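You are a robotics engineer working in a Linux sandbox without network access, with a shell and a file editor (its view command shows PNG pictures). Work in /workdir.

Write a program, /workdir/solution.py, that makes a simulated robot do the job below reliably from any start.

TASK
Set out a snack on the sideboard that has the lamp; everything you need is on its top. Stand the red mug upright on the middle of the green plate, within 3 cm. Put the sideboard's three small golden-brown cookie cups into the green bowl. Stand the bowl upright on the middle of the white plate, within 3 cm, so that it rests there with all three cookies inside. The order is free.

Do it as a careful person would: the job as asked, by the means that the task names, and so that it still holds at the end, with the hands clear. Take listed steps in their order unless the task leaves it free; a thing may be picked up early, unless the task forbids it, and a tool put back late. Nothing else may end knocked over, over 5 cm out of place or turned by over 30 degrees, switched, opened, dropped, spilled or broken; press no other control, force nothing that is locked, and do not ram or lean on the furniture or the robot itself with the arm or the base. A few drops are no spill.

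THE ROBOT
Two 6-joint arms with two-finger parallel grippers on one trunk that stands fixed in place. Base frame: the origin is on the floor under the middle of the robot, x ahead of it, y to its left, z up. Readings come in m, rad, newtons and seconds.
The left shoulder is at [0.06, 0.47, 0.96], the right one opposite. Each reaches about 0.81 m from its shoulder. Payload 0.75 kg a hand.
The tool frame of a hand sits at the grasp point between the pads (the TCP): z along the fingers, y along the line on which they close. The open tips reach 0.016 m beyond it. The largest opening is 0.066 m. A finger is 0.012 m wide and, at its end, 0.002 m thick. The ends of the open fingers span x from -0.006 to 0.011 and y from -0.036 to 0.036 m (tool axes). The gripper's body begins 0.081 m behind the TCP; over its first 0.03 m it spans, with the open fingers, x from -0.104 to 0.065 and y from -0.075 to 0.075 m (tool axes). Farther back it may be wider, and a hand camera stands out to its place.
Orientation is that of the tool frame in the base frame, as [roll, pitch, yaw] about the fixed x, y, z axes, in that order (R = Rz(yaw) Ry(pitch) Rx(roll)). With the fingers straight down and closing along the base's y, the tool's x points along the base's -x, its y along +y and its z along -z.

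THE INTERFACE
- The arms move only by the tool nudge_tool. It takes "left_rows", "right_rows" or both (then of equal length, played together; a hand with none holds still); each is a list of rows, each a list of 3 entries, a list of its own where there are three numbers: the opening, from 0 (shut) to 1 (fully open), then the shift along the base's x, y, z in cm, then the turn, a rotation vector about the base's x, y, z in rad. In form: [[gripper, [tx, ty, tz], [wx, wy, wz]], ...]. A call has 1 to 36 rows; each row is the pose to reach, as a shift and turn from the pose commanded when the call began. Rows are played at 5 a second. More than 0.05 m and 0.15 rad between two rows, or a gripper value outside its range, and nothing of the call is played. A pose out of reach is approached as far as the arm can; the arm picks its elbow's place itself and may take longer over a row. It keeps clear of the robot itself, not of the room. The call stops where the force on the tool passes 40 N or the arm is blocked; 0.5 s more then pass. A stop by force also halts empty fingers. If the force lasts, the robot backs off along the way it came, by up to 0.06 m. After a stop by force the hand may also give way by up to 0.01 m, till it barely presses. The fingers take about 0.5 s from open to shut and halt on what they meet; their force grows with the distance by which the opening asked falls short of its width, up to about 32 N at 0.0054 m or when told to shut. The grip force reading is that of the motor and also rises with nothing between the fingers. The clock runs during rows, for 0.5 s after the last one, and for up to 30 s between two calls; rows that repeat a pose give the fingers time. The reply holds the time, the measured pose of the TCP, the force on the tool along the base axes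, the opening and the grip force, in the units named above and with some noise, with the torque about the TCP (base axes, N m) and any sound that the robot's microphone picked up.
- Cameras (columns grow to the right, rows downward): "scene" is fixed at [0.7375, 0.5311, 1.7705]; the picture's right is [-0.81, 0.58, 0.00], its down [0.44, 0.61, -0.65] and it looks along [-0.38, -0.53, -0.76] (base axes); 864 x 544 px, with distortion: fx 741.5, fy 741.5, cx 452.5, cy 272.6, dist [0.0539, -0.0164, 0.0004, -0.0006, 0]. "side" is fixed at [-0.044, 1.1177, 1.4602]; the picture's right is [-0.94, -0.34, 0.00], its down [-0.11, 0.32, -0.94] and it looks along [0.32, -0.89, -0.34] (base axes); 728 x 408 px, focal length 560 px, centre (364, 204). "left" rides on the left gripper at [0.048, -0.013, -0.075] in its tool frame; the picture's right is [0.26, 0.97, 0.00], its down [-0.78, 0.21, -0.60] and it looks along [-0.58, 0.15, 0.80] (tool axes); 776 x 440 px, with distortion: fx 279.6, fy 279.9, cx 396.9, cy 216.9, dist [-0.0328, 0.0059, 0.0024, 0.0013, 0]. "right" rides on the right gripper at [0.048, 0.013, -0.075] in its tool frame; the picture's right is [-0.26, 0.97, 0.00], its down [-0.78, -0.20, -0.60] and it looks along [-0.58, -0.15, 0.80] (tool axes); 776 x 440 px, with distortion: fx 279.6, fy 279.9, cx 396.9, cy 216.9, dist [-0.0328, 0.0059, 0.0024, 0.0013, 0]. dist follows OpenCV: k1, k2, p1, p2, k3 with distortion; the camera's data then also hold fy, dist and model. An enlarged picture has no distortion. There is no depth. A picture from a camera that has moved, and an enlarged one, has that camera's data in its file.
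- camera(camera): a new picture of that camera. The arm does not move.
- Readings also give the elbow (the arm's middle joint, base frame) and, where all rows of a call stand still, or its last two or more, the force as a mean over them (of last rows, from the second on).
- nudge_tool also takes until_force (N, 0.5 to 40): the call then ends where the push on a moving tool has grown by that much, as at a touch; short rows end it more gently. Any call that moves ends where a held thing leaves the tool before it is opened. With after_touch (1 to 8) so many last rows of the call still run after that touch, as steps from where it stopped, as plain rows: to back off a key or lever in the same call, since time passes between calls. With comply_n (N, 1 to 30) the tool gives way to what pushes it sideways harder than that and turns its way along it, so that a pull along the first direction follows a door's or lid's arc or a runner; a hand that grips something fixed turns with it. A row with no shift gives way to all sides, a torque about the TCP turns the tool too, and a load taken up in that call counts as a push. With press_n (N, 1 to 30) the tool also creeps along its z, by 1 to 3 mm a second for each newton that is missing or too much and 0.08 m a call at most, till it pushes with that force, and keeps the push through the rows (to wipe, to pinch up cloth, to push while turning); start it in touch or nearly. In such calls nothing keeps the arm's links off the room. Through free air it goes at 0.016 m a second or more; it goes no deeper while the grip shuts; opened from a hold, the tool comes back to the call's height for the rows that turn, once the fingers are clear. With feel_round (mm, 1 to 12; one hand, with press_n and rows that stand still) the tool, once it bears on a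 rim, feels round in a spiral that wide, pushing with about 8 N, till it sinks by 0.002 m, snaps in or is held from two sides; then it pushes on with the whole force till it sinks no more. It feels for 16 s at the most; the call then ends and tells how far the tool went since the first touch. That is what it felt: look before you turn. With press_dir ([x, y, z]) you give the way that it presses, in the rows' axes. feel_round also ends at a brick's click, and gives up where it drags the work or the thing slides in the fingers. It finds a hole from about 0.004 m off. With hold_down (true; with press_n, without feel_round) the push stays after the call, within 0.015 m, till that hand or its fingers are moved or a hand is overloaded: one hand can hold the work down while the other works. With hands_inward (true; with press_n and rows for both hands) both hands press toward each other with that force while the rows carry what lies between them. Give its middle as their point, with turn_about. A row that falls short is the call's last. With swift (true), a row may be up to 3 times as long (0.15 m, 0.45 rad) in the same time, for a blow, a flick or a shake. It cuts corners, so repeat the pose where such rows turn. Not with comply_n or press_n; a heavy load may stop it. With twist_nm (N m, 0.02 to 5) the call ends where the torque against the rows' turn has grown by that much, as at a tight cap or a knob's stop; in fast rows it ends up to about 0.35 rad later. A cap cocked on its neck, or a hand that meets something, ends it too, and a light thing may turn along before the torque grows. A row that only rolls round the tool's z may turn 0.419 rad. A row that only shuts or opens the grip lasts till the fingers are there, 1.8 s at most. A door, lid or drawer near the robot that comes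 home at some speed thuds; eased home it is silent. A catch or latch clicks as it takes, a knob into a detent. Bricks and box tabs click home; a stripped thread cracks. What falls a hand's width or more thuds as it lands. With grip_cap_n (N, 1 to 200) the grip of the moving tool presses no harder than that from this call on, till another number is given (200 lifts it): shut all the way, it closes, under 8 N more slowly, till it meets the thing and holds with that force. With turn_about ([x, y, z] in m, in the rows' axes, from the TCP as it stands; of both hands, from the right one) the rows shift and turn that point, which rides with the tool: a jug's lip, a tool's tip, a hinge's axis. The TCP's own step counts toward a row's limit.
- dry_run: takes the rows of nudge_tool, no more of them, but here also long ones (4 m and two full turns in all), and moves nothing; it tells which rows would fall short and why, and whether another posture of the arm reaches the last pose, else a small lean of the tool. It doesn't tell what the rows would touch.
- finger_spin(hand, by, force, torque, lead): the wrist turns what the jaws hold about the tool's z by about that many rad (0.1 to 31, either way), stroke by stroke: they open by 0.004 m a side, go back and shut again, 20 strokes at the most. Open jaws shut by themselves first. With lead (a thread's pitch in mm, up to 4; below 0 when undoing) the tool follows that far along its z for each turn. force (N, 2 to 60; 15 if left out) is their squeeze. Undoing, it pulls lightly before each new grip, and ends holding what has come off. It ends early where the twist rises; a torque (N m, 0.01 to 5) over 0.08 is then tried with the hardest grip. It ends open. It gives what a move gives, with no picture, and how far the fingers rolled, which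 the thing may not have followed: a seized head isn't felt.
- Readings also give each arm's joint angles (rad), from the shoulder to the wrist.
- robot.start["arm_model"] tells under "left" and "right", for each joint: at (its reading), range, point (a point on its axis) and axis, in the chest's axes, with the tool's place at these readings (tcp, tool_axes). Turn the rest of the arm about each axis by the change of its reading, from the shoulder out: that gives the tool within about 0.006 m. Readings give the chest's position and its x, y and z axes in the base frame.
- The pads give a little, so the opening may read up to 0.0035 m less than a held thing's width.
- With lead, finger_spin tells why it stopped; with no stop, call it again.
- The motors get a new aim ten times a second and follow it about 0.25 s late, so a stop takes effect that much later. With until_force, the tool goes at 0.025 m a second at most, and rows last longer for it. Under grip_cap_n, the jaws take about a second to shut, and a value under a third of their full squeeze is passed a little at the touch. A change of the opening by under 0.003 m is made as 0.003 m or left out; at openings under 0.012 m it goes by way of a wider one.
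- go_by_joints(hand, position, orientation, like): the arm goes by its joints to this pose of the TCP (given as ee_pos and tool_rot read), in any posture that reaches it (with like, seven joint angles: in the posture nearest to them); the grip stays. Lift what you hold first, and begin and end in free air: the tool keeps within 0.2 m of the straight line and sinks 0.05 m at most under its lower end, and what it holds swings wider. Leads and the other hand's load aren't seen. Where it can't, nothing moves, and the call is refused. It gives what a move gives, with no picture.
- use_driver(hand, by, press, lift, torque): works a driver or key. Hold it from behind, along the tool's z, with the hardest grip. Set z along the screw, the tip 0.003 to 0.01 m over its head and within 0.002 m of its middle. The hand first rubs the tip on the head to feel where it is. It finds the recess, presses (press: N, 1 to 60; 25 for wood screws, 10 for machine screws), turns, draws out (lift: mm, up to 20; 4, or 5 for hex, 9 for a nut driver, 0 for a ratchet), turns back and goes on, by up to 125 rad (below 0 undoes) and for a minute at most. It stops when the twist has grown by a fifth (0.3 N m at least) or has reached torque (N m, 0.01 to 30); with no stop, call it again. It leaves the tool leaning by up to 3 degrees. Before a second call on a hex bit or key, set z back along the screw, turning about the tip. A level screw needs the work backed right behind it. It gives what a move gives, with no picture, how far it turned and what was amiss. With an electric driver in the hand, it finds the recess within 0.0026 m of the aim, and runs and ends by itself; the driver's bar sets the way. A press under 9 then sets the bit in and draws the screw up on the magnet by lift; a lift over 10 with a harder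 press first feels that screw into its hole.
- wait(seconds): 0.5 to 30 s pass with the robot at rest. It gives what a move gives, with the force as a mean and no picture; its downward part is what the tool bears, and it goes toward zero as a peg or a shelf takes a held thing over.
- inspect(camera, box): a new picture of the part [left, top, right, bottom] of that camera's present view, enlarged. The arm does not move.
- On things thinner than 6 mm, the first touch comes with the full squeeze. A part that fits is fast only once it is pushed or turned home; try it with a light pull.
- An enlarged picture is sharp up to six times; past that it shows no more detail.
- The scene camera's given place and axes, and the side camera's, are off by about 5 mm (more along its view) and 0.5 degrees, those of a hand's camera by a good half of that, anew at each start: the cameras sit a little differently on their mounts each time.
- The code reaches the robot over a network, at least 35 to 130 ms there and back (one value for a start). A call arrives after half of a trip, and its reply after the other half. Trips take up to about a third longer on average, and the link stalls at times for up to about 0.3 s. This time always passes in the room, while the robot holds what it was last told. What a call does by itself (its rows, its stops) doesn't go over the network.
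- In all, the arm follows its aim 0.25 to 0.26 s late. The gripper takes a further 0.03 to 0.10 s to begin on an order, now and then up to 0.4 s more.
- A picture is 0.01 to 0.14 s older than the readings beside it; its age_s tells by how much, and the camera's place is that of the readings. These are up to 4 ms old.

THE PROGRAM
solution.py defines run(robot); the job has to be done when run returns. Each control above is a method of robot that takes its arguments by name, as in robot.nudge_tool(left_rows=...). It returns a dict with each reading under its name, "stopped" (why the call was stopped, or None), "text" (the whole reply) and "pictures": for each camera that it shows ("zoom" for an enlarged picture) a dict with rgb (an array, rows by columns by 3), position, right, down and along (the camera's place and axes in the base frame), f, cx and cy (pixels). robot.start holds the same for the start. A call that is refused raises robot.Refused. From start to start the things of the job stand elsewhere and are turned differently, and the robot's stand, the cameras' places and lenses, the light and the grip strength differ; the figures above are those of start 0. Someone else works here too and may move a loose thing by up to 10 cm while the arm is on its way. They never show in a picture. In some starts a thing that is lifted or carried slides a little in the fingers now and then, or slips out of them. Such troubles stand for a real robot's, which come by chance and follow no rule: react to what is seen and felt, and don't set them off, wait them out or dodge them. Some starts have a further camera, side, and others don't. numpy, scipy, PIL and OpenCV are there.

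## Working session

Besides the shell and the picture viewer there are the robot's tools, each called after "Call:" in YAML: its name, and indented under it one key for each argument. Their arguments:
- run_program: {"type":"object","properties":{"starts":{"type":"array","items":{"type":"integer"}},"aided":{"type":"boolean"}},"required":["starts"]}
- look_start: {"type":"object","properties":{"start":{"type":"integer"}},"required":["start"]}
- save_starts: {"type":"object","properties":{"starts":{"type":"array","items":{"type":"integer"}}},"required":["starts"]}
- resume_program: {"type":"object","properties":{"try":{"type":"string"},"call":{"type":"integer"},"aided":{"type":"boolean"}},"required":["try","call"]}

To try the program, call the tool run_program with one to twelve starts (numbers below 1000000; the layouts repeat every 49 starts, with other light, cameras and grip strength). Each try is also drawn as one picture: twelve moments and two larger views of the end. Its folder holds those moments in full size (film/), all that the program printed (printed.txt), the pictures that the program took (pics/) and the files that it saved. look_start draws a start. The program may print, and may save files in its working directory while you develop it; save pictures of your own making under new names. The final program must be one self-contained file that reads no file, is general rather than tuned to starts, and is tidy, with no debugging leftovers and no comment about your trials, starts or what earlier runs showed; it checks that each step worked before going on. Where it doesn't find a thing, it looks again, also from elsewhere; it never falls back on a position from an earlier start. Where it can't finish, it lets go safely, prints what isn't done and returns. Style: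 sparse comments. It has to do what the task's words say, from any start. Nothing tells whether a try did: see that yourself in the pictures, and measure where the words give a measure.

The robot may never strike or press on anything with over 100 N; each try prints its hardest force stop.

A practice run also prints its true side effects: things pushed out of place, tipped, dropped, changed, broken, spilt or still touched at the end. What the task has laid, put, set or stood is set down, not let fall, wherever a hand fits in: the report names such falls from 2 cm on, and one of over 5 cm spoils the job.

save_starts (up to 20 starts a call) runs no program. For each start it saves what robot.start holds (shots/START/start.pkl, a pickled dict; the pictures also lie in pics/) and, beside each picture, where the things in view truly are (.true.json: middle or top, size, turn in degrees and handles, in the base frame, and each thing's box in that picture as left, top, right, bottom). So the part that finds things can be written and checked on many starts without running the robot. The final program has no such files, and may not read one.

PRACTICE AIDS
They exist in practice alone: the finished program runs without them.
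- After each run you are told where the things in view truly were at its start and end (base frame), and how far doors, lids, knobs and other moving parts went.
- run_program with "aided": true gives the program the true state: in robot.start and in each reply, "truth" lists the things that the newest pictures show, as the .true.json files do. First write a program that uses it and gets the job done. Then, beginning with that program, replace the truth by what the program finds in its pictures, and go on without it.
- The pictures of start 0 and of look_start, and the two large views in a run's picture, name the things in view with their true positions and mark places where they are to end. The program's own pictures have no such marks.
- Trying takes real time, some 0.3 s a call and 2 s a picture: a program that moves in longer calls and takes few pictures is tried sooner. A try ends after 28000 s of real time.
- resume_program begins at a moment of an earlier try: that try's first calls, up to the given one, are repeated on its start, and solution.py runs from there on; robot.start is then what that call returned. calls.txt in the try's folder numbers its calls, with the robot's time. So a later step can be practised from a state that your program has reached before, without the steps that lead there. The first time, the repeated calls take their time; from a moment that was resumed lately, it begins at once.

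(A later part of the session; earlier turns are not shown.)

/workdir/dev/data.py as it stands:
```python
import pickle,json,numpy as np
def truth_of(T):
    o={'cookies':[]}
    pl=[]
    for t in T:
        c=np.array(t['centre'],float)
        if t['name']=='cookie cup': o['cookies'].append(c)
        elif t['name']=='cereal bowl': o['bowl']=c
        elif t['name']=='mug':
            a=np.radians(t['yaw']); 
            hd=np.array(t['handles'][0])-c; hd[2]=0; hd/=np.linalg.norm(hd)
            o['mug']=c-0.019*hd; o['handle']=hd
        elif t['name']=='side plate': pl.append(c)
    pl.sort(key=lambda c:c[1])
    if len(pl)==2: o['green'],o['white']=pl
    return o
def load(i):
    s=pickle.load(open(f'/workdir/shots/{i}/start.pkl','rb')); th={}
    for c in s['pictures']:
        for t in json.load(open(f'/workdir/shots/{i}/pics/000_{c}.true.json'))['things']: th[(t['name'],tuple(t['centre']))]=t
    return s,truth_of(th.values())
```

```bash
cd /workdir && cat src/d_job.py
```

```text
# ---------------------------------------------------------------- the job

class Job:
    def __init__(self, robot):
        self.robot = robot
        self.arms = {name: Arm(robot, name) for name in ("left", "right")}
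        self.scene = robot.start["pictures"]["scene"]
        self.things, self.cookies, self.misses = {}, [], []
        self.lifted, self.content = 0, np.zeros((0, 3))
        self.votes = np.zeros(48)
        self.bias_samples = []
        self.tries = {"cookie": 10, "bowl": 5, "mug": 5}
        self.stale = True

    @property
    def bias(self):
        """How far the hands' cameras place things from where the scene camera does."""
        return np.median(self.bias_samples, 0) if self.bias_samples else np.zeros(3)

    @property
    def filled(self):
        return min(self.lifted, int(len(self.content) / 125 + 0.5))

    @property
    def handle(self):
        return spokes(48)[np.argmax(self.votes)] * (self.votes.max() > 0)

    def known(self, kind):
        if kind not in self.things:
            raise Trouble(f"the {NAMES[kind]} is not to be seen")
        return self.things[kind]

    def others(self, thing):
        return [other for other in list(self.things.values()) + self.cookies if apart(other.rim, thing.rim) > 0.02]

    def standing(self, kind, point):
        """An upright thing at this point, on the top or on a plate."""
        plates = [thing for name, thing in self.things.items() if name in PLATES.values() and kind in PLATES]
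        floor = TOP + PLATE_FLOOR * any(apart(plate.rim, point) < 0.08 for plate in plates)
        return Thing(kind, at_height(point, floor + RIMS[kind][1]))

    # ------------------------------------------------------------ looking

    def rest(self, arm):
        """Parks an arm where it hides least from the scene camera."""
        def hidden(pose):
            view = View(self.scene)
            arm.hide(view, *pose)
            return round(np.isnan(view.read("pale", grid([0.27, -0.3], [0.7, 0.45], 0.02, TOP + 0.03))).mean(), 2)

        yaws = (-0.65, -1.05, -1.45) if arm.name == "left" else (0.65, 0.0, -0.6, 1.05, 1.45)
        poses = [(at_height(arm.shoulder + 0.26 * heading(yaw), TOP + 0.19), hand_frame(yaw, 0)) for yaw in yaws]
        position, frame = min(poses, key=hidden)
        if np.linalg.norm(position - arm.position) > 0.03:
            arm.travel(position, frame)

    def scene_view(self, around=None, size=0.0):
        if around is None:
            picture = self.robot.camera(camera="scene")["pictures"]["scene"]
        else:
            wide = View(self.scene, self.bias)
            limit = np.array(wide.hidden.shape[::-1])
            half = np.minimum(wide.pixels(size, around) * np.array([1.3, 1.0]), limit / 2)
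            middle = np.clip(wide.project(around), half, limit - half)
            box = np.array([middle - half, middle + half]).astype(int).ravel().tolist()
            picture = self.robot.inspect(camera="scene", box=box)["pictures"]["zoom"]
        view = View(picture, self.bias)
        for arm in self.arms.values():
            arm.hide(view, arm.position, arm.frame)
        return view

    def sweep(self):
        """Views of the top from the hands' cameras, one place after another."""
        for name, x, y in LOOKOUTS:
            arm, position = self.arms[name], np.array([x, y, TOP + 0.21])
            self.rest(self.arms["right" if name == "left" else "left"])
            arm.opening = 1.0
            arm.travel(position, hand_frame(arm.toward(position), 0))
            yield arm.view()

    def hide_vessels(self, view, kinds):
        for kind in kinds:
            if kind in PLATES and kind in self.things:
                view.hide_hull(self.things[kind].hull())

    def spot_things(self, view, found, enlarge):
        """Adds to found whichever of the bowl, the mug and the plates this view shows."""
        for kind in ("bowl", "mug", "green", "white"):
            if kind in found:
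                continue
            self.hide_vessels(view, found)
            guesses = find_rims(view, kind)[:3]
            if kind in self.things:
                guesses.insert(int(bool(guesses) and guesses[0].trust > 0.7), self.things[kind])
            for guess in guesses:
                close = self.scene_view(guess.middle, guess.radius + 0.05) if enlarge else view
                self.hide_vessels(close, found)
                seen = best_fit(close, self.standing(kind, guess.rim), 0.025, levelled=True)
                if seen:
                    seen.scene = seen.rim - self.bias if enlarge else None
                    self.things[kind] = seen
                    found.append(kind)
                    break

    def survey(self):
        for arm in self.arms.values():
            self.rest(arm)
        found = []
        self.spot_things(self.scene_view(), found, True)
        for view in self.sweep() if len(found) < 4 else ():
            self.spot_things(view, found, False)
            if len(found) == 4:
                break
        self.things = {kind: self.things[kind] for kind in found}
        self.stale = False

    def search_cookies(self):
        for view in self.sweep():
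            self.hide_vessels(view, PLATES)
            for guess in find_rims(view, "cookie", least=0.5):
                cookie = best_fit(view, guess, 0.008, levelled=True)
                if cookie and all(apart(cookie.rim, known.rim) > 0.04 for known in self.cookies) and sum(
                        apart(cookie.rim, miss.rim) < 0.035 for miss in self.misses) < 2:
                    self.cookies.append(cookie)
            if self.cookies:
                return

    def look_closely(self, arm, thing, within, view=None):
        view = view or arm.view()
        if thing.kind == "cookie":
            self.hide_vessels(view, ["bowl"])
        standing = self.standing(thing.kind, thing.rim)
        seen = best_fit(view, standing, within)
        if not seen:
            raise Trouble(f"the {NAMES[thing.kind]} is not where it was")
        if thing.scene is not None and apart(seen.rim, thing.scene) < 0.035:
            self.bias_samples.append(at_height(seen.rim - thing.scene, 0))
        if thing.kind == "mug":
            self.votes += handle_votes(view, seen)
        if thing.kind == "bowl" and arm.opening == 1:
            self.content = contents(view, seen)
        # Most of a seen change in height comes from the wrist's play.
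        level = standing.rim[2] + np.clip(0.4 * (seen.rim[2] - standing.rim[2]), -0.005, 0.005)
        if thing.kind == "cookie":
            return Thing("cookie", view.at_level(seen.rim, level))
        self.things[thing.kind] = Thing(thing.kind, at_height(seen.rim, level), trust=seen.trust)
        return self.things[thing.kind]

    def look_into_bowl(self):
        arm, bowl = self.arms["left"], self.known("bowl")
        yaw = arm.toward(bowl.rim)
        arm.opening = 1.0
        arm.travel(at_height(bowl.rim - 0.07 * heading(yaw), TOP + 0.16), hand_frame(yaw, 0.05))
        self.look_closely(arm, bowl, 0.11)

    def crowding(self, spots, size):
        """Roughly the share of cookie round these spots of the bowl."""
        near = np.exp(-(apart(self.content, np.asarray(spots)[..., None, :]) / size) ** 2)
        return near.sum(-1) * 0.004 ** 2 / (np.pi * size ** 2)

    # ------------------------------------------------------------ handling

    def reach_for(self, arm, thing, plan, opening, near):
        """Brings the open fingers round a thing; plan gives the grasp's offset from its rim, and the tool's axes."""
        arm.opening = opening
        for _ in range(4):
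            offset, frame = plan(thing)
            arm.travel(thing.rim + offset - 0.085 * frame[:, 2], frame)
            before, thing = thing, self.look_closely(arm, thing, 0.11)
            if np.linalg.norm(thing.rim + plan(thing)[0] - before.rim - offset) > 0.035:
                continue
            for _ in range(3):
                arm.move(thing.rim + offset - near * frame[:, 2], frame, 0.06)
                thing = self.look_closely(arm, thing, 0.02)
                if np.abs((thing.rim + offset - arm.position) @ frame[:, :2]).max() < 0.005:
                    arm.slide_in(thing.rim + offset, frame)
                    return thing
        raise Trouble(f"the hand could not be lined up with the {NAMES[thing.kind]}")

    def cookie_grasp(self, cookie):
        arm = self.arms["left"]
        tilt = np.clip(arm.least_tilt(at_height(self.known("bowl").rim, TOP + 0.08)), 0.1, 0.35)

        def frame(swing):
            return arm.eased(cookie.rim + 0.03 * UP, hand_frame(arm.toward(cookie.rim) + swing, tilt))

        def cost(swing):
            points = cookie.rim + 0.007 * UP + hand_points(WIDEST) @ frame(swing).T
            return 0.003 * abs(swing) - min(clearance(points, self.others(cookie)), 0.015)

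        best = frame(min(np.linspace(-1.6, 1.6, 17), key=cost))
        return 0.007 * UP - best @ PAD, best

    def cookie_place(self, yaw, tilt):
        """A free spot in the bowl, from its middle; the height at which a cookie meets the bowl there; tool axes."""
        if len(self.content) < 20:
            return -0.011 * heading(yaw), 0.011, hand_frame(yaw, tilt)

        def cost(choice):
            angle, swing = choice
            spot = 0.035 * heading(yaw + angle)
            fingers = spot - 0.02 * UP + hand_points(0.058)[:16] @ hand_frame(yaw + swing, tilt).T
            scrape = max(np.linalg.norm(fingers[fingers[:, 2] < 0], axis=1).max() - 0.064, 0)
            crowd = self.crowding(spot, 0.02) + 0.4 * self.crowding(fingers[[0, 1, 8, 9]], 0.008).mean()
            return crowd + 40 * scrape + 0.25 * abs(abs(angle) - 0.85) + 0.1 * abs(swing)

        angle, swing = min(itertools.product(np.linspace(-3, 3, 31), np.linspace(-1, 1, 9)), key=cost)
        return 0.035 * heading(yaw + angle), 0.024, hand_frame(yaw + swing, tilt)

    def put_cookie(self):
        arm, bowl = self.arms["left"], self.known("bowl")
        cookie = min(self.cookies, key=lambda cookie: apart(cookie.rim, bowl.rim))
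        self.misses.append(cookie)
        cookie = self.reach_for(arm, cookie, self.cookie_grasp, 1.0, 0.035)
        held = arm.take(cookie, 4, (0.028, 0.058), 0.3)
        self.cookies = [other for other in self.cookies if apart(other.rim, cookie.rim) > 0.035]
        self.misses.pop()
        self.lifted += 1
        hang, tilt = arm.position[2] - TOP, np.arccos(-arm.frame[2, 2])
        for _ in range(3):
            yaw = arm.toward(bowl.rim)
            arm.travel(at_height(bowl.rim - 0.04 * heading(yaw), TOP + 0.125), hand_frame(yaw, tilt), TOP + 0.125)
            view = arm.view()
            view.hide_balls([arm.position + arm.frame @ held], 0.029)
            before, bowl = bowl, self.look_closely(arm, bowl, 0.11, view)
            if apart(before.rim, bowl.rim) < 0.03:
                break
        spot, floor, frame = self.cookie_place(yaw, tilt)
        spot, rest = bowl.rim + spot - frame @ held, self.standing("bowl", bowl.rim).foot[2] + floor + hang
        arm.move(at_height(spot, TOP + 0.118), frame)
        arm.move(at_height(spot, rest + 0.03), frame, 0.05)
        arm.move(at_height(spot, rest + 0.014), frame, 0.04)
        arm.lower(rest - 0.001, 0.004)
        arm.release()
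        self.look_into_bowl()

    def bowl_grasp(self, bowl):
        arm = self.arms["left"]

        def grasp(swing):
            yaw = arm.toward(bowl.rim) + swing
            frame = arm.eased(bowl.rim - 0.068 * heading(yaw), hand_frame(yaw, 0.42, np.pi / 2))
            return -0.068 * heading(yaw) - 0.016 * UP - frame @ PAD, frame

        def cost(swing):
            offset, frame = grasp(swing)
            room = clearance(bowl.rim + offset + hand_points(0.03) @ frame.T, self.others(bowl))
            return self.crowding(0.72 * offset, 0.012) + 0.25 * abs(swing) - 60 * min(room, 0.015)

        return grasp(min(np.linspace(-0.8, 0.8, 9), key=cost))

    def mug_grasp(self, mug):
        arm = self.arms["right"]
        tilt = max(0.35, arm.least_tilt(at_height(self.known("green").rim, TOP + 0.115)))
        yaw = arm.toward(mug.rim)
        side = heading(yaw + np.pi / 2)
        if self.handle @ side > 0.6:
            side = -side
        frame = hand_frame(yaw, tilt)
        return 0.037 * side - 0.014 * UP - frame @ PAD, frame

    def sight_held(self, arm, guess, level, plate):
        """The held thing and its plate from one picture; level is the rim's height over the fingers."""
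        view = self.scene_view(plate.rim + 0.03 * UP, 0.21)
        thing = best_fit(view, guess, 0.03, levelled=True) or guess
        view.hide_hull(thing.hull())
        slope = thing.axis[:2] @ (arm.position - thing.rim)[:2]
        thing.rim = view.at_level(thing.rim, arm.position[2] + level + slope)
        return thing, best_fit(view, plate, 0.11, levelled=True)

    def stand_on_plate(self, arm, kind, plan):
        plate = self.known(PLATES[kind])
        self.votes[:] *= kind != "mug"
        thing = self.reach_for(arm, self.known(kind), plan, 0.44, 0.042)
        held, axis = arm.take(thing, 200, (0.003, 0.02), 3.0), UP @ arm.frame
        level = self.standing(kind, thing.rim).rim[2] - arm.position[2]
        rest = TOP + PLATE_FLOOR + RIMS[kind][1] - level
        spin = turn((arm.toward(plate.rim) - bearing(arm.frame[:, 2])) * UP)
        frame, handle = spin @ arm.frame, spin @ self.handle * (kind == "mug")
        for _ in range(3):
            arm.travel(at_height(plate.rim - frame @ held, rest + 0.033), frame, rest + 0.033)
            guess = Thing(kind, arm.position + arm.frame @ held, arm.frame @ axis)
            before, (thing, plate) = plate, self.sight_held(arm, guess, level, plate)
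            if plate is None:
                raise Trouble(f"the {NAMES[before.kind]} is not where it was")
            if apart(before.rim, plate.rim) < 0.04:
                break
        target = arm.position + plate.rim - thing.foot - 0.008 * handle
        arm.move(at_height(target, rest + 0.02), frame, 0.04)
        arm.move(at_height(target, rest + 0.008), frame, 0.04)
        arm.lower(rest - 0.01, 0.008)
        self.things.update({kind: self.standing(kind, plate.rim), plate.kind: plate})
        if kind == "mug":
            self.votes = spokes(48) @ handle
        arm.release()
        if kind == "bowl":
            self.look_into_bowl()

    # ------------------------------------------------------------ the plan

    def on_plate(self, kind):
        if kind not in self.things or PLATES[kind] not in self.things:
            return False
        thing, plate = self.things[kind], self.things[PLATES[kind]]
        bulk = thing.middle + 0.019 * self.handle * (kind == "mug")
        return apart(thing.middle, plate.rim) < 0.022 and apart(bulk, plate.rim) < 0.025 and thing.tilt < 0.15

    def undone(self):
        return ["cookie"] * bool(self.cookies or self.filled < 3) + [kind for kind in PLATES if not self.on_plate(kind)]

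    def step(self):
        """Does the next thing that is missing; False when there is none left to try."""
        for arm in self.arms.values():
            arm.put_back()
        if self.stale:
            self.survey()
        if self.content is None:
            self.content = np.zeros((0, 3))
            self.look_into_bowl()
        task = next((task for task in self.undone() if self.tries[task] > 0), None)
        if task is None:
            return False
        self.tries[task] -= 1
        if task == "bowl":
            self.stand_on_plate(self.arms["left"], "bowl", self.bowl_grasp)
        elif task == "mug":
            self.stand_on_plate(self.arms["right"], "mug", self.mug_grasp)
        else:
            if not self.cookies:
                self.search_cookies()
            if self.cookies:
                self.put_cookie()
            else:
                self.tries[task] = 0
        self.stale = task != "cookie" or not self.cookies
        return True


def run(robot):
    job = Job(robot)
    for _ in range(24):
        try:
            if not job.step():
                break
        except (Trouble, robot.Refused) as trouble:
            print("trouble:", trouble)
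            job.stale, job.cookies = True, []
            if job.lifted:
                job.content = None
    for task in job.undone():
        print("not done:", task)
```

```bash
cd /workdir && cat dev/lib.py dev/ck.py dev/t14.py dev/slides.py dev/show.py && ls runs runs/010* | head -50
```

```text
import sys,glob,warnings
warnings.simplefilter('ignore')
src=''.join(open(f).read() for f in sorted(glob.glob('/workdir/src/*.py')))
exec(compile(src,'sol','exec'),globals())
from data import load,truth_of
np.set_printoptions(precision=1,suppress=True,linewidth=220)
def pose(r,h): return np.array(r[h+'_ee_pos']), Rotation.from_euler('xyz',r[h+'_tool_rot']).as_matrix()
def draw(im,view,t,col=(255,255,0)):
    out=spokes(60)@turn(unit(np.cross(UP,t.axis))*t.tilt).T
    uv=view.project(outline(t.kind,t.rim,t.axis,view.origin)[0])
    cv2.polylines(im,[(uv*16).astype(np.int32)],True,col,1,cv2.LINE_AA,4)
def tile(ims,cols,out='/workdir/dev/t.png',w=580):
    ims=[cv2.resize(i,(w,int(w*i.shape[0]/i.shape[1])),interpolation=cv2.INTER_AREA) for i in ims]
    H=max(i.shape[0] for i in ims); ims=[np.pad(i,((0,H-i.shape[0]),(0,0),(0,0))) for i in ims]
    while len(ims)%cols: ims.append(ims[0]*0)
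    cv2.imwrite(out,np.vstack([np.hstack(ims[i:i+cols]) for i in range(0,len(ims),cols)]))
import pickle,json,os
def logof(d):
    import gzip
    return pickle.load(gzip.open(d+'/log.pkl.gz','rb') if os.path.exists(d+'/log.pkl.gz') else open(d+'/log.pkl','rb'))
def shots(run):
    """yields dicts: n, cam, pic, info (hand view), truth (list), last reading"""
    d=glob.glob(f'/workdir/runs/{run}*')[0] if not str(run).startswith('/') else run
    L=logof(d); files=[f for f in sorted(glob.glob(d+'/pics/*.png'),key=lambda f:int(os.path.basename(f).split('_')[0])) if not os.path.basename(f).startswith('000')]
    k=0; last=None; out=[]
    for j,(n,name,kw,r) in enumerate(L):
        if name=='nudge_tool': last=r
        if name in('camera','inspect'):
            f=files[k]; k+=1
            info=L[j+1][3] if j+1<len(L) and L[j+1][1]=='view' else None
            out.append(dict(n=n,cam=kw['camera'],file=f,info=info,truth=r.get('truth'),last=last,run=os.path.basename(d),fits=[e[3] for e in L if e[1]=='fit' and e[0]==n]))
    return out
def picture(s):
    p=json.load(open(s['file'][:-4]+'.json')); p['rgb']=cv2.imread(s['file'])[:,:,::-1]; return p
def view_of(s):
    p=picture(s); i=s['info']
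    if i is None: return View(p)
    v=View(p,i['R']@i['mount'])
    for side in (-1,1):
        for part in FINGER_PARTS: v.hide_hull(i['p']+on_finger(part,side,i['gap'])@i['R'].T)
    return v
def bgr(s,txt=''):
    im=cv2.imread(s['file']); cv2.putText(im,f"{s['run'][:3]}:{s['n']} {txt}",(5,25),0,0.8,(0,255,255),2); return im
def true_things(s,name):
    return [t for t in s['truth'] if t['name']==name]

def view_for(s,f):
    v=View(picture(s)); v.origin=f['origin']; v.hidden=np.unpackbits(f['hidden'])[:v.hidden.size].reshape(v.hidden.shape).copy(); return v
from lib import *
import sys
from multiprocessing import Pool
def feats(view,th):
    face = th.rim + np.concatenate([size * facing(view, th.rim, 24) for size in (0.006, 0.012, 0.018)])
    out=facing(view,th.rim,24); ins=th.rim+0.019*out; o=th.rim+0.031*out
    return dict(gold=mean_seen(view.read('gold',face)),std=np.nanstd(view.read('light',face)),green=mean_seen(view.read('green',face)),
      ball=view.contrast('light',ins,o),seen=np.isfinite(view.read('light',ins)).mean(),ogreen=mean_seen(view.read('green',o)),ogold=mean_seen(view.read('gold',o)))
def job(d):
    R=[]
    for s in shots(d):
        if s['cam']!='left' or not s['info'] or s['info']['load'] or not any(f['kind']=='cookie' for f in s['fits']): continue
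        f=s['fits'][0]; v=view_for(s,f); T=truth_of(s['truth'])
        for g in find_rims(v,'cookie',least=0.35):
            o=fit_rim(v,g,0.008,0.007,0.003)
            if o.trust<0.7: continue
            p=v.at_level(o.rim,0.924); true=any(apart(p,c)<0.035 for c in T['cookies'])
            R.append(dict(run=s['run'],n=s['n'],true=true,p=p,score=g.trust,trust=o.trust,dz=o.rim[2]-0.924,ok=looks_like(v,o),**feats(v,o)))
    return R
if __name__=='__main__':
    D=sorted(d for r in sys.argv[1:] for d in glob.glob(f'/workdir/runs/{r}*'))
    R=sum(Pool(2).map(job,D),[]); pickle.dump(R,open('ck.pkl','wb'))
    for t in (True,False):
        X=[r for r in R if r['true']==t and (t or r['ok'])]; print(t,len(X))
        for k in ('score','trust','gold','std','green','ball','seen','ogreen','ogold'): print('  ',k,np.round(np.nanpercentile([r[k] for r in X],[0,2,10,50,90,98,100]),2).tolist())
from lib import *
def find_held(view, thing, pinch):
    hinge = unit(np.cross(UP, thing.rim - pinch)); fits=[]
    for slide, sag in itertools.product((0, 0.01, 0.02, 0.03), (0, 0.15, 0.3)):
        swing = turn(sag * hinge)
        guess = Thing(thing.kind, pinch + swing @ (thing.rim - pinch - slide * thing.axis), swing @ thing.axis)
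        f=fit_rim(view, guess, 0.006, 0.006, 0.08); fits.append(f)
        print('   ',slide,sag,(f.rim-thing.rim)*1000,np.degrees(f.axis[:2]),round(f.trust,2))
    return max(fits,key=lambda f:f.trust)
ims=[]
for run in ('008_start2','008_start3'):
    d=glob.glob('/workdir/runs/'+run)[0]; L=logof(d)
    for s in shots(run):
        if s['info'] and s['info']['load']>1:
            i=s['info']; kind='bowl' if i['hand']=='left' else 'mug'; v=view_of(s); T=truth_of(s['truth'])
            th=Thing(kind,T[kind]+RIMS[kind][1]/2*UP); print(run,kind,[t['tilt'] for t in s['truth'] if kind in t['name']])
            f=find_held(v,th,i['p']); im=bgr(s); im[v.hidden>0]//=2; draw(im,v,f); ims.append(im)
tile(ims,2,w=776)
from lib import *
import sys
NM=('cookie cup','cereal bowl','mug')
for d in sorted(d for r in sys.argv[1:] for d in glob.glob(f'/workdir/runs/{r}*')):
    L=[e for e in logof(d) if e[1]=='nudge_tool']; cur=None; out=[]
    for n,_,kw,r in L:
        if not r.get('truth'): continue
        h='left' if 'left_rows' in kw else 'right'; rows=kw[h+'_rows']; p,R=pose(r,h)
        if kw.get('grip_cap_n'):
            name='cookie cup' if kw['grip_cap_n']<10 else ('cereal bowl' if h=='left' else 'mug'); cur=dict(name=name,h=h,rel=None,seq=[],n=n)
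        if cur and h==cur['h']:
            if rows[0][0]>0: out.append(cur); cur=None; continue
            T=[t for t in r['truth'] if t['name']==cur['name']]
            if not T: continue
            t=min(T,key=lambda t:np.linalg.norm(t['centre']-p)); rel=(np.array(t['centre'])-p)
            loc=rel@R
            if cur['rel'] is None: cur['rel']=loc
            cur['seq'].append((n,((R@cur['rel'])[2]-rel[2])*1000,t['tilt'],r[h+'_finger_gap']*1000))
    print(os.path.basename(d),' | '.join(f"{c['name'][:4]}@{c['n']} "+','.join(f"{x[1]:.0f}" for x in c['seq'][1:4])+f" t{max(x[2] for x in c['seq'])}" for c in out if c['seq']))
from lib import *
import sys
ims=[]; cache={}
for a in sys.argv[1:]:
    run,n=a.split(':'); S=cache.setdefault(run,shots(run))
    for n in n.split(','):
        s=[s for s in S if s['n']==int(n)][0]; im=bgr(s,run[4:])
        for f in s['fits']:
            v=view_for(s,f)
            if f['out']: draw(im,v,Thing(f['kind'],f['out'][0],f['out'][1]))
            else: draw(im,v,Thing(f['kind'],f['guess']),(255,0,255))
        ims.append(im)
tile(ims,min(3,len(ims)),w=640)
runs:
003_start0
004_start0
005_start0
006_start3
006_start5
006_start9
007_start1
008_start2
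008_start3
008_start4
009_start4
009_start5
009_start6
009_start7
009_start8
009_start9
010_start10
010_start11
010_start12
010_start13
010_start14
010_start15
010_start16
010_start17
010_start18
010_start19
010_start20
010_start21

runs/010_start10:
calls.txt
film
film.png
log.pkl.gz
log.txt
pics
printed.txt
solution.py

runs/010_start11:
calls.txt
film
film.png
log.pkl.gz
log.txt
pics
printed.txt
solution.py
```

```bash
cd /workdir && cat runs/010_start15/log.txt | tail -75; cat runs/010_start15/printed.txt | tail -30
```

```text
  144 fit mug[329 -96 994] -> None
  144 fit mug[570 -220 994] -> mug[577 -233 994] tr0.55 tl1 e[24 -76 8]/67
144 SURVEY bias[-4 2] bowl[556 72 974] tr0.99 tl1 e[-5 7 -1]/1 | green[668 -185 919] tr0.86 tl1 e[-3 5 0]/0 | white[556 76 920] tr1.00 tl1 e[-4 6 0]/1 | mug[577 -233 994] tr0.55 tl1 e[24 -76 8]/67
   145 212s l mv[502 116 1060] e[0 0 -6] F[-19 15 -7] g66.0
  146 look bowl[557 66 974] tr1.00 tl0 e[-4 1 -1]/1 mt1.00
  146 content 377 filled 3
   147 216s r mv[509 -223 1043] e[-1 -1 -5] F[-13 -8 -4] g27.9
  148 fit mug[577 -233 994] -> None
trouble: the mug is not where it was
   149 221s l mv[267 313 1090] e[0 1 14] F[9 -8 6] g66.0
   150 225s r mv[267 -313 1090] e[-1 -0 3] F[10 7 6] g27.9
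  152 fit bowl[557 66 974] -> bowl[557 72 974] tr0.99 tl1 e[-4 7 -1]/1
  153 fit mug[577 -233 994] -> None
  154 fit mug[535 -130 994] -> None
  155 fit mug[755 -75 994] -> None
  156 fit green[668 -184 919] -> green[669 -185 919] tr0.86 tl1 e[-2 5 0]/0
  157 fit white[556 76 920] -> white[556 76 920] tr1.00 tl1 e[-4 6 0]/1
   158 232s l mv[300 200 1110] e[-1 -1 -2] F[-10 11 -10] g66.0
  159 fit mug[577 -233 994] -> mug[575 -232 994] tr0.55 tl1 e[23 -75 8]/67
159 SURVEY bias[-4 2] bowl[557 72 974] tr0.99 tl1 e[-4 7 -1]/1 | green[669 -185 919] tr0.86 tl1 e[-2 5 0]/0 | white[556 76 920] tr1.00 tl1 e[-4 6 0]/1 | mug[575 -232 994] tr0.55 tl1 e[23 -75 8]/67
   160 237s l mv[502 115 1060] e[-0 -1 -4] F[-14 10 -4] g66.0
  161 look bowl[557 66 974] tr0.99 tl0 e[-4 1 -1]/1 mt1.00
  161 content 385 filled 3
   162 241s r mv[508 -222 1043] e[1 -2 -5] F[-14 -7 -4] g27.9
  163 fit mug[575 -232 994] -> None
trouble: the mug is not where it was
   164 246s l mv[267 313 1090] e[-0 2 10] F[9 -8 5] g66.0
   165 250s r mv[267 -313 1090] e[-0 -2 5] F[10 7 5] g27.9
  167 fit bowl[557 66 974] -> bowl[557 71 974] tr0.99 tl1 e[-4 6 -1]/1
  168 fit mug[575 -232 994] -> None
  169 fit mug[535 -130 994] -> None
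  170 fit mug[755 -75 994] -> None
  171 fit green[668 -184 919] -> green[669 -186 919] tr0.86 tl1 e[-2 4 0]/0
  172 fit white[556 72 920] -> white[556 76 920] tr1.00 tl1 e[-4 6 0]/1
   173 257s l mv[300 200 1110] e[3 0 -2] F[-10 11 -10] g66.0
  174 fit mug[570 -220 994] -> mug[574 -229 994] tr0.57 tl0 e[21 -73 8]/67
174 SURVEY bias[-4 2] bowl[557 71 974] tr0.99 tl1 e[-4 6 -1]/1 | green[669 -186 919] tr0.86 tl1 e[-2 4 0]/0 | white[556 76 920] tr1.00 tl1 e[-4 6 0]/1 | mug[574 -229 994] tr0.57 tl0 e[21 -73 8]/67
   175 262s l mv[502 115 1060] e[-4 -0 -3] F[-18 13 -7] g66.0
  176 look bowl[557 66 973] tr1.00 tl0 e[-4 1 -2]/1 mt1.00
  176 content 376 filled 3
   177 266s r mv[506 -220 1043] e[-3 -1 -7] F[-13 -7 -4] g27.9
  178 fit mug[574 -229 994] -> None
trouble: the mug is not where it was
   179 272s l mv[267 313 1090] e[1 -0 9] F[10 -8 6] g66.0
   180 275s r mv[267 -313 1090] e[1 0 4] F[10 6 6] g27.9
  182 fit bowl[557 66 974] -> bowl[557 71 974] tr0.99 tl1 e[-4 6 -1]/1
  183 fit mug[574 -229 994] -> None
  184 fit mug[535 -130 994] -> None
  185 fit green[668 -188 919] -> green[669 -186 919] tr0.86 tl1 e[-2 4 0]/0
  186 fit white[556 72 920] -> white[556 75 920] tr1.00 tl1 e[-4 5 0]/1
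   187 282s l mv[300 200 1110] e[1 -1 -1] F[-9 12 -10] g66.0
  188 fit mug[574 -229 994] -> mug[573 -226 994] tr0.64 tl1 e[20 -69 8]/67
188 SURVEY bias[-4 1] bowl[557 71 974] tr0.99 tl1 e[-4 6 -1]/1 | green[669 -186 919] tr0.86 tl1 e[-2 4 0]/0 | white[556 75 920] tr1.00 tl1 e[-4 5 0]/1 | mug[573 -226 994] tr0.64 tl1 e[20 -69 8]/67
   189 286s l mv[502 115 1060] e[-0 2 -6] F[-19 14 -8] g66.0
  190 look bowl[557 66 974] tr1.00 tl0 e[-4 1 -1]/1 mt1.00
  190 content 383 filled 3
   191 291s r mv[505 -217 1043] e[-1 -0 -4] F[-11 -6 -2] g27.9
  192 fit mug[573 -226 994] -> None
trouble: the mug is not where it was
   193 296s l mv[267 313 1090] e[1 -0 10] F[9 -8 6] g66.0
   194 300s r mv[267 -313 1090] e[2 -2 5] F[9 6 4] g27.9
  196 fit bowl[557 66 974] -> bowl[557 68 974] tr0.99 tl1 e[-4 3 -1]/1
  197 fit mug[573 -226 994] -> None
  198 fit mug[535 -135 994] -> None
  199 fit mug[755 -80 994] -> None
  200 fit green[668 -188 919] -> green[669 -188 919] tr0.86 tl1 e[-2 2 0]/0
  201 fit white[556 72 920] -> white[556 73 920] tr1.00 tl2 e[-4 3 0]/1
   202 307s l mv[300 200 1110] e[-0 2 1] F[-8 12 -11] g66.0
  203 fit mug[573 -226 994] -> mug[571 -224 994] tr0.59 tl1 e[18 -68 8]/67
203 SURVEY bias[-4 -1] bowl[557 68 974] tr0.99 tl1 e[-4 3 -1]/1 | green[669 -188 919] tr0.86 tl1 e[-2 2 0]/0 | white[556 73 920] tr1.00 tl2 e[-4 3 0]/1 | mug[571 -224 994] tr0.59 tl1 e[18 -68 8]/67
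   204 312s l mv[503 112 1060] e[-1 2 -4] F[-18 14 -8] g66.0
  205 look bowl[557 66 974] tr1.00 tl0 e[-4 1 -1]/1 mt1.00
  205 content 388 filled 3
not done: mug
END 205 calls 312s real 578
@130 !!STOP stopped in row 7 (right hand): the held thing left the tool; the commanded pose is now the measured one
@130 trouble: the right hand lost what it held
@148 trouble: the mug is not where it was
@163 trouble: the mug is not where it was
@178 trouble: the mug is not where it was
@192 trouble: the mug is not where it was
@205 not done: mug
@205 END 205 calls 312s real 578
```

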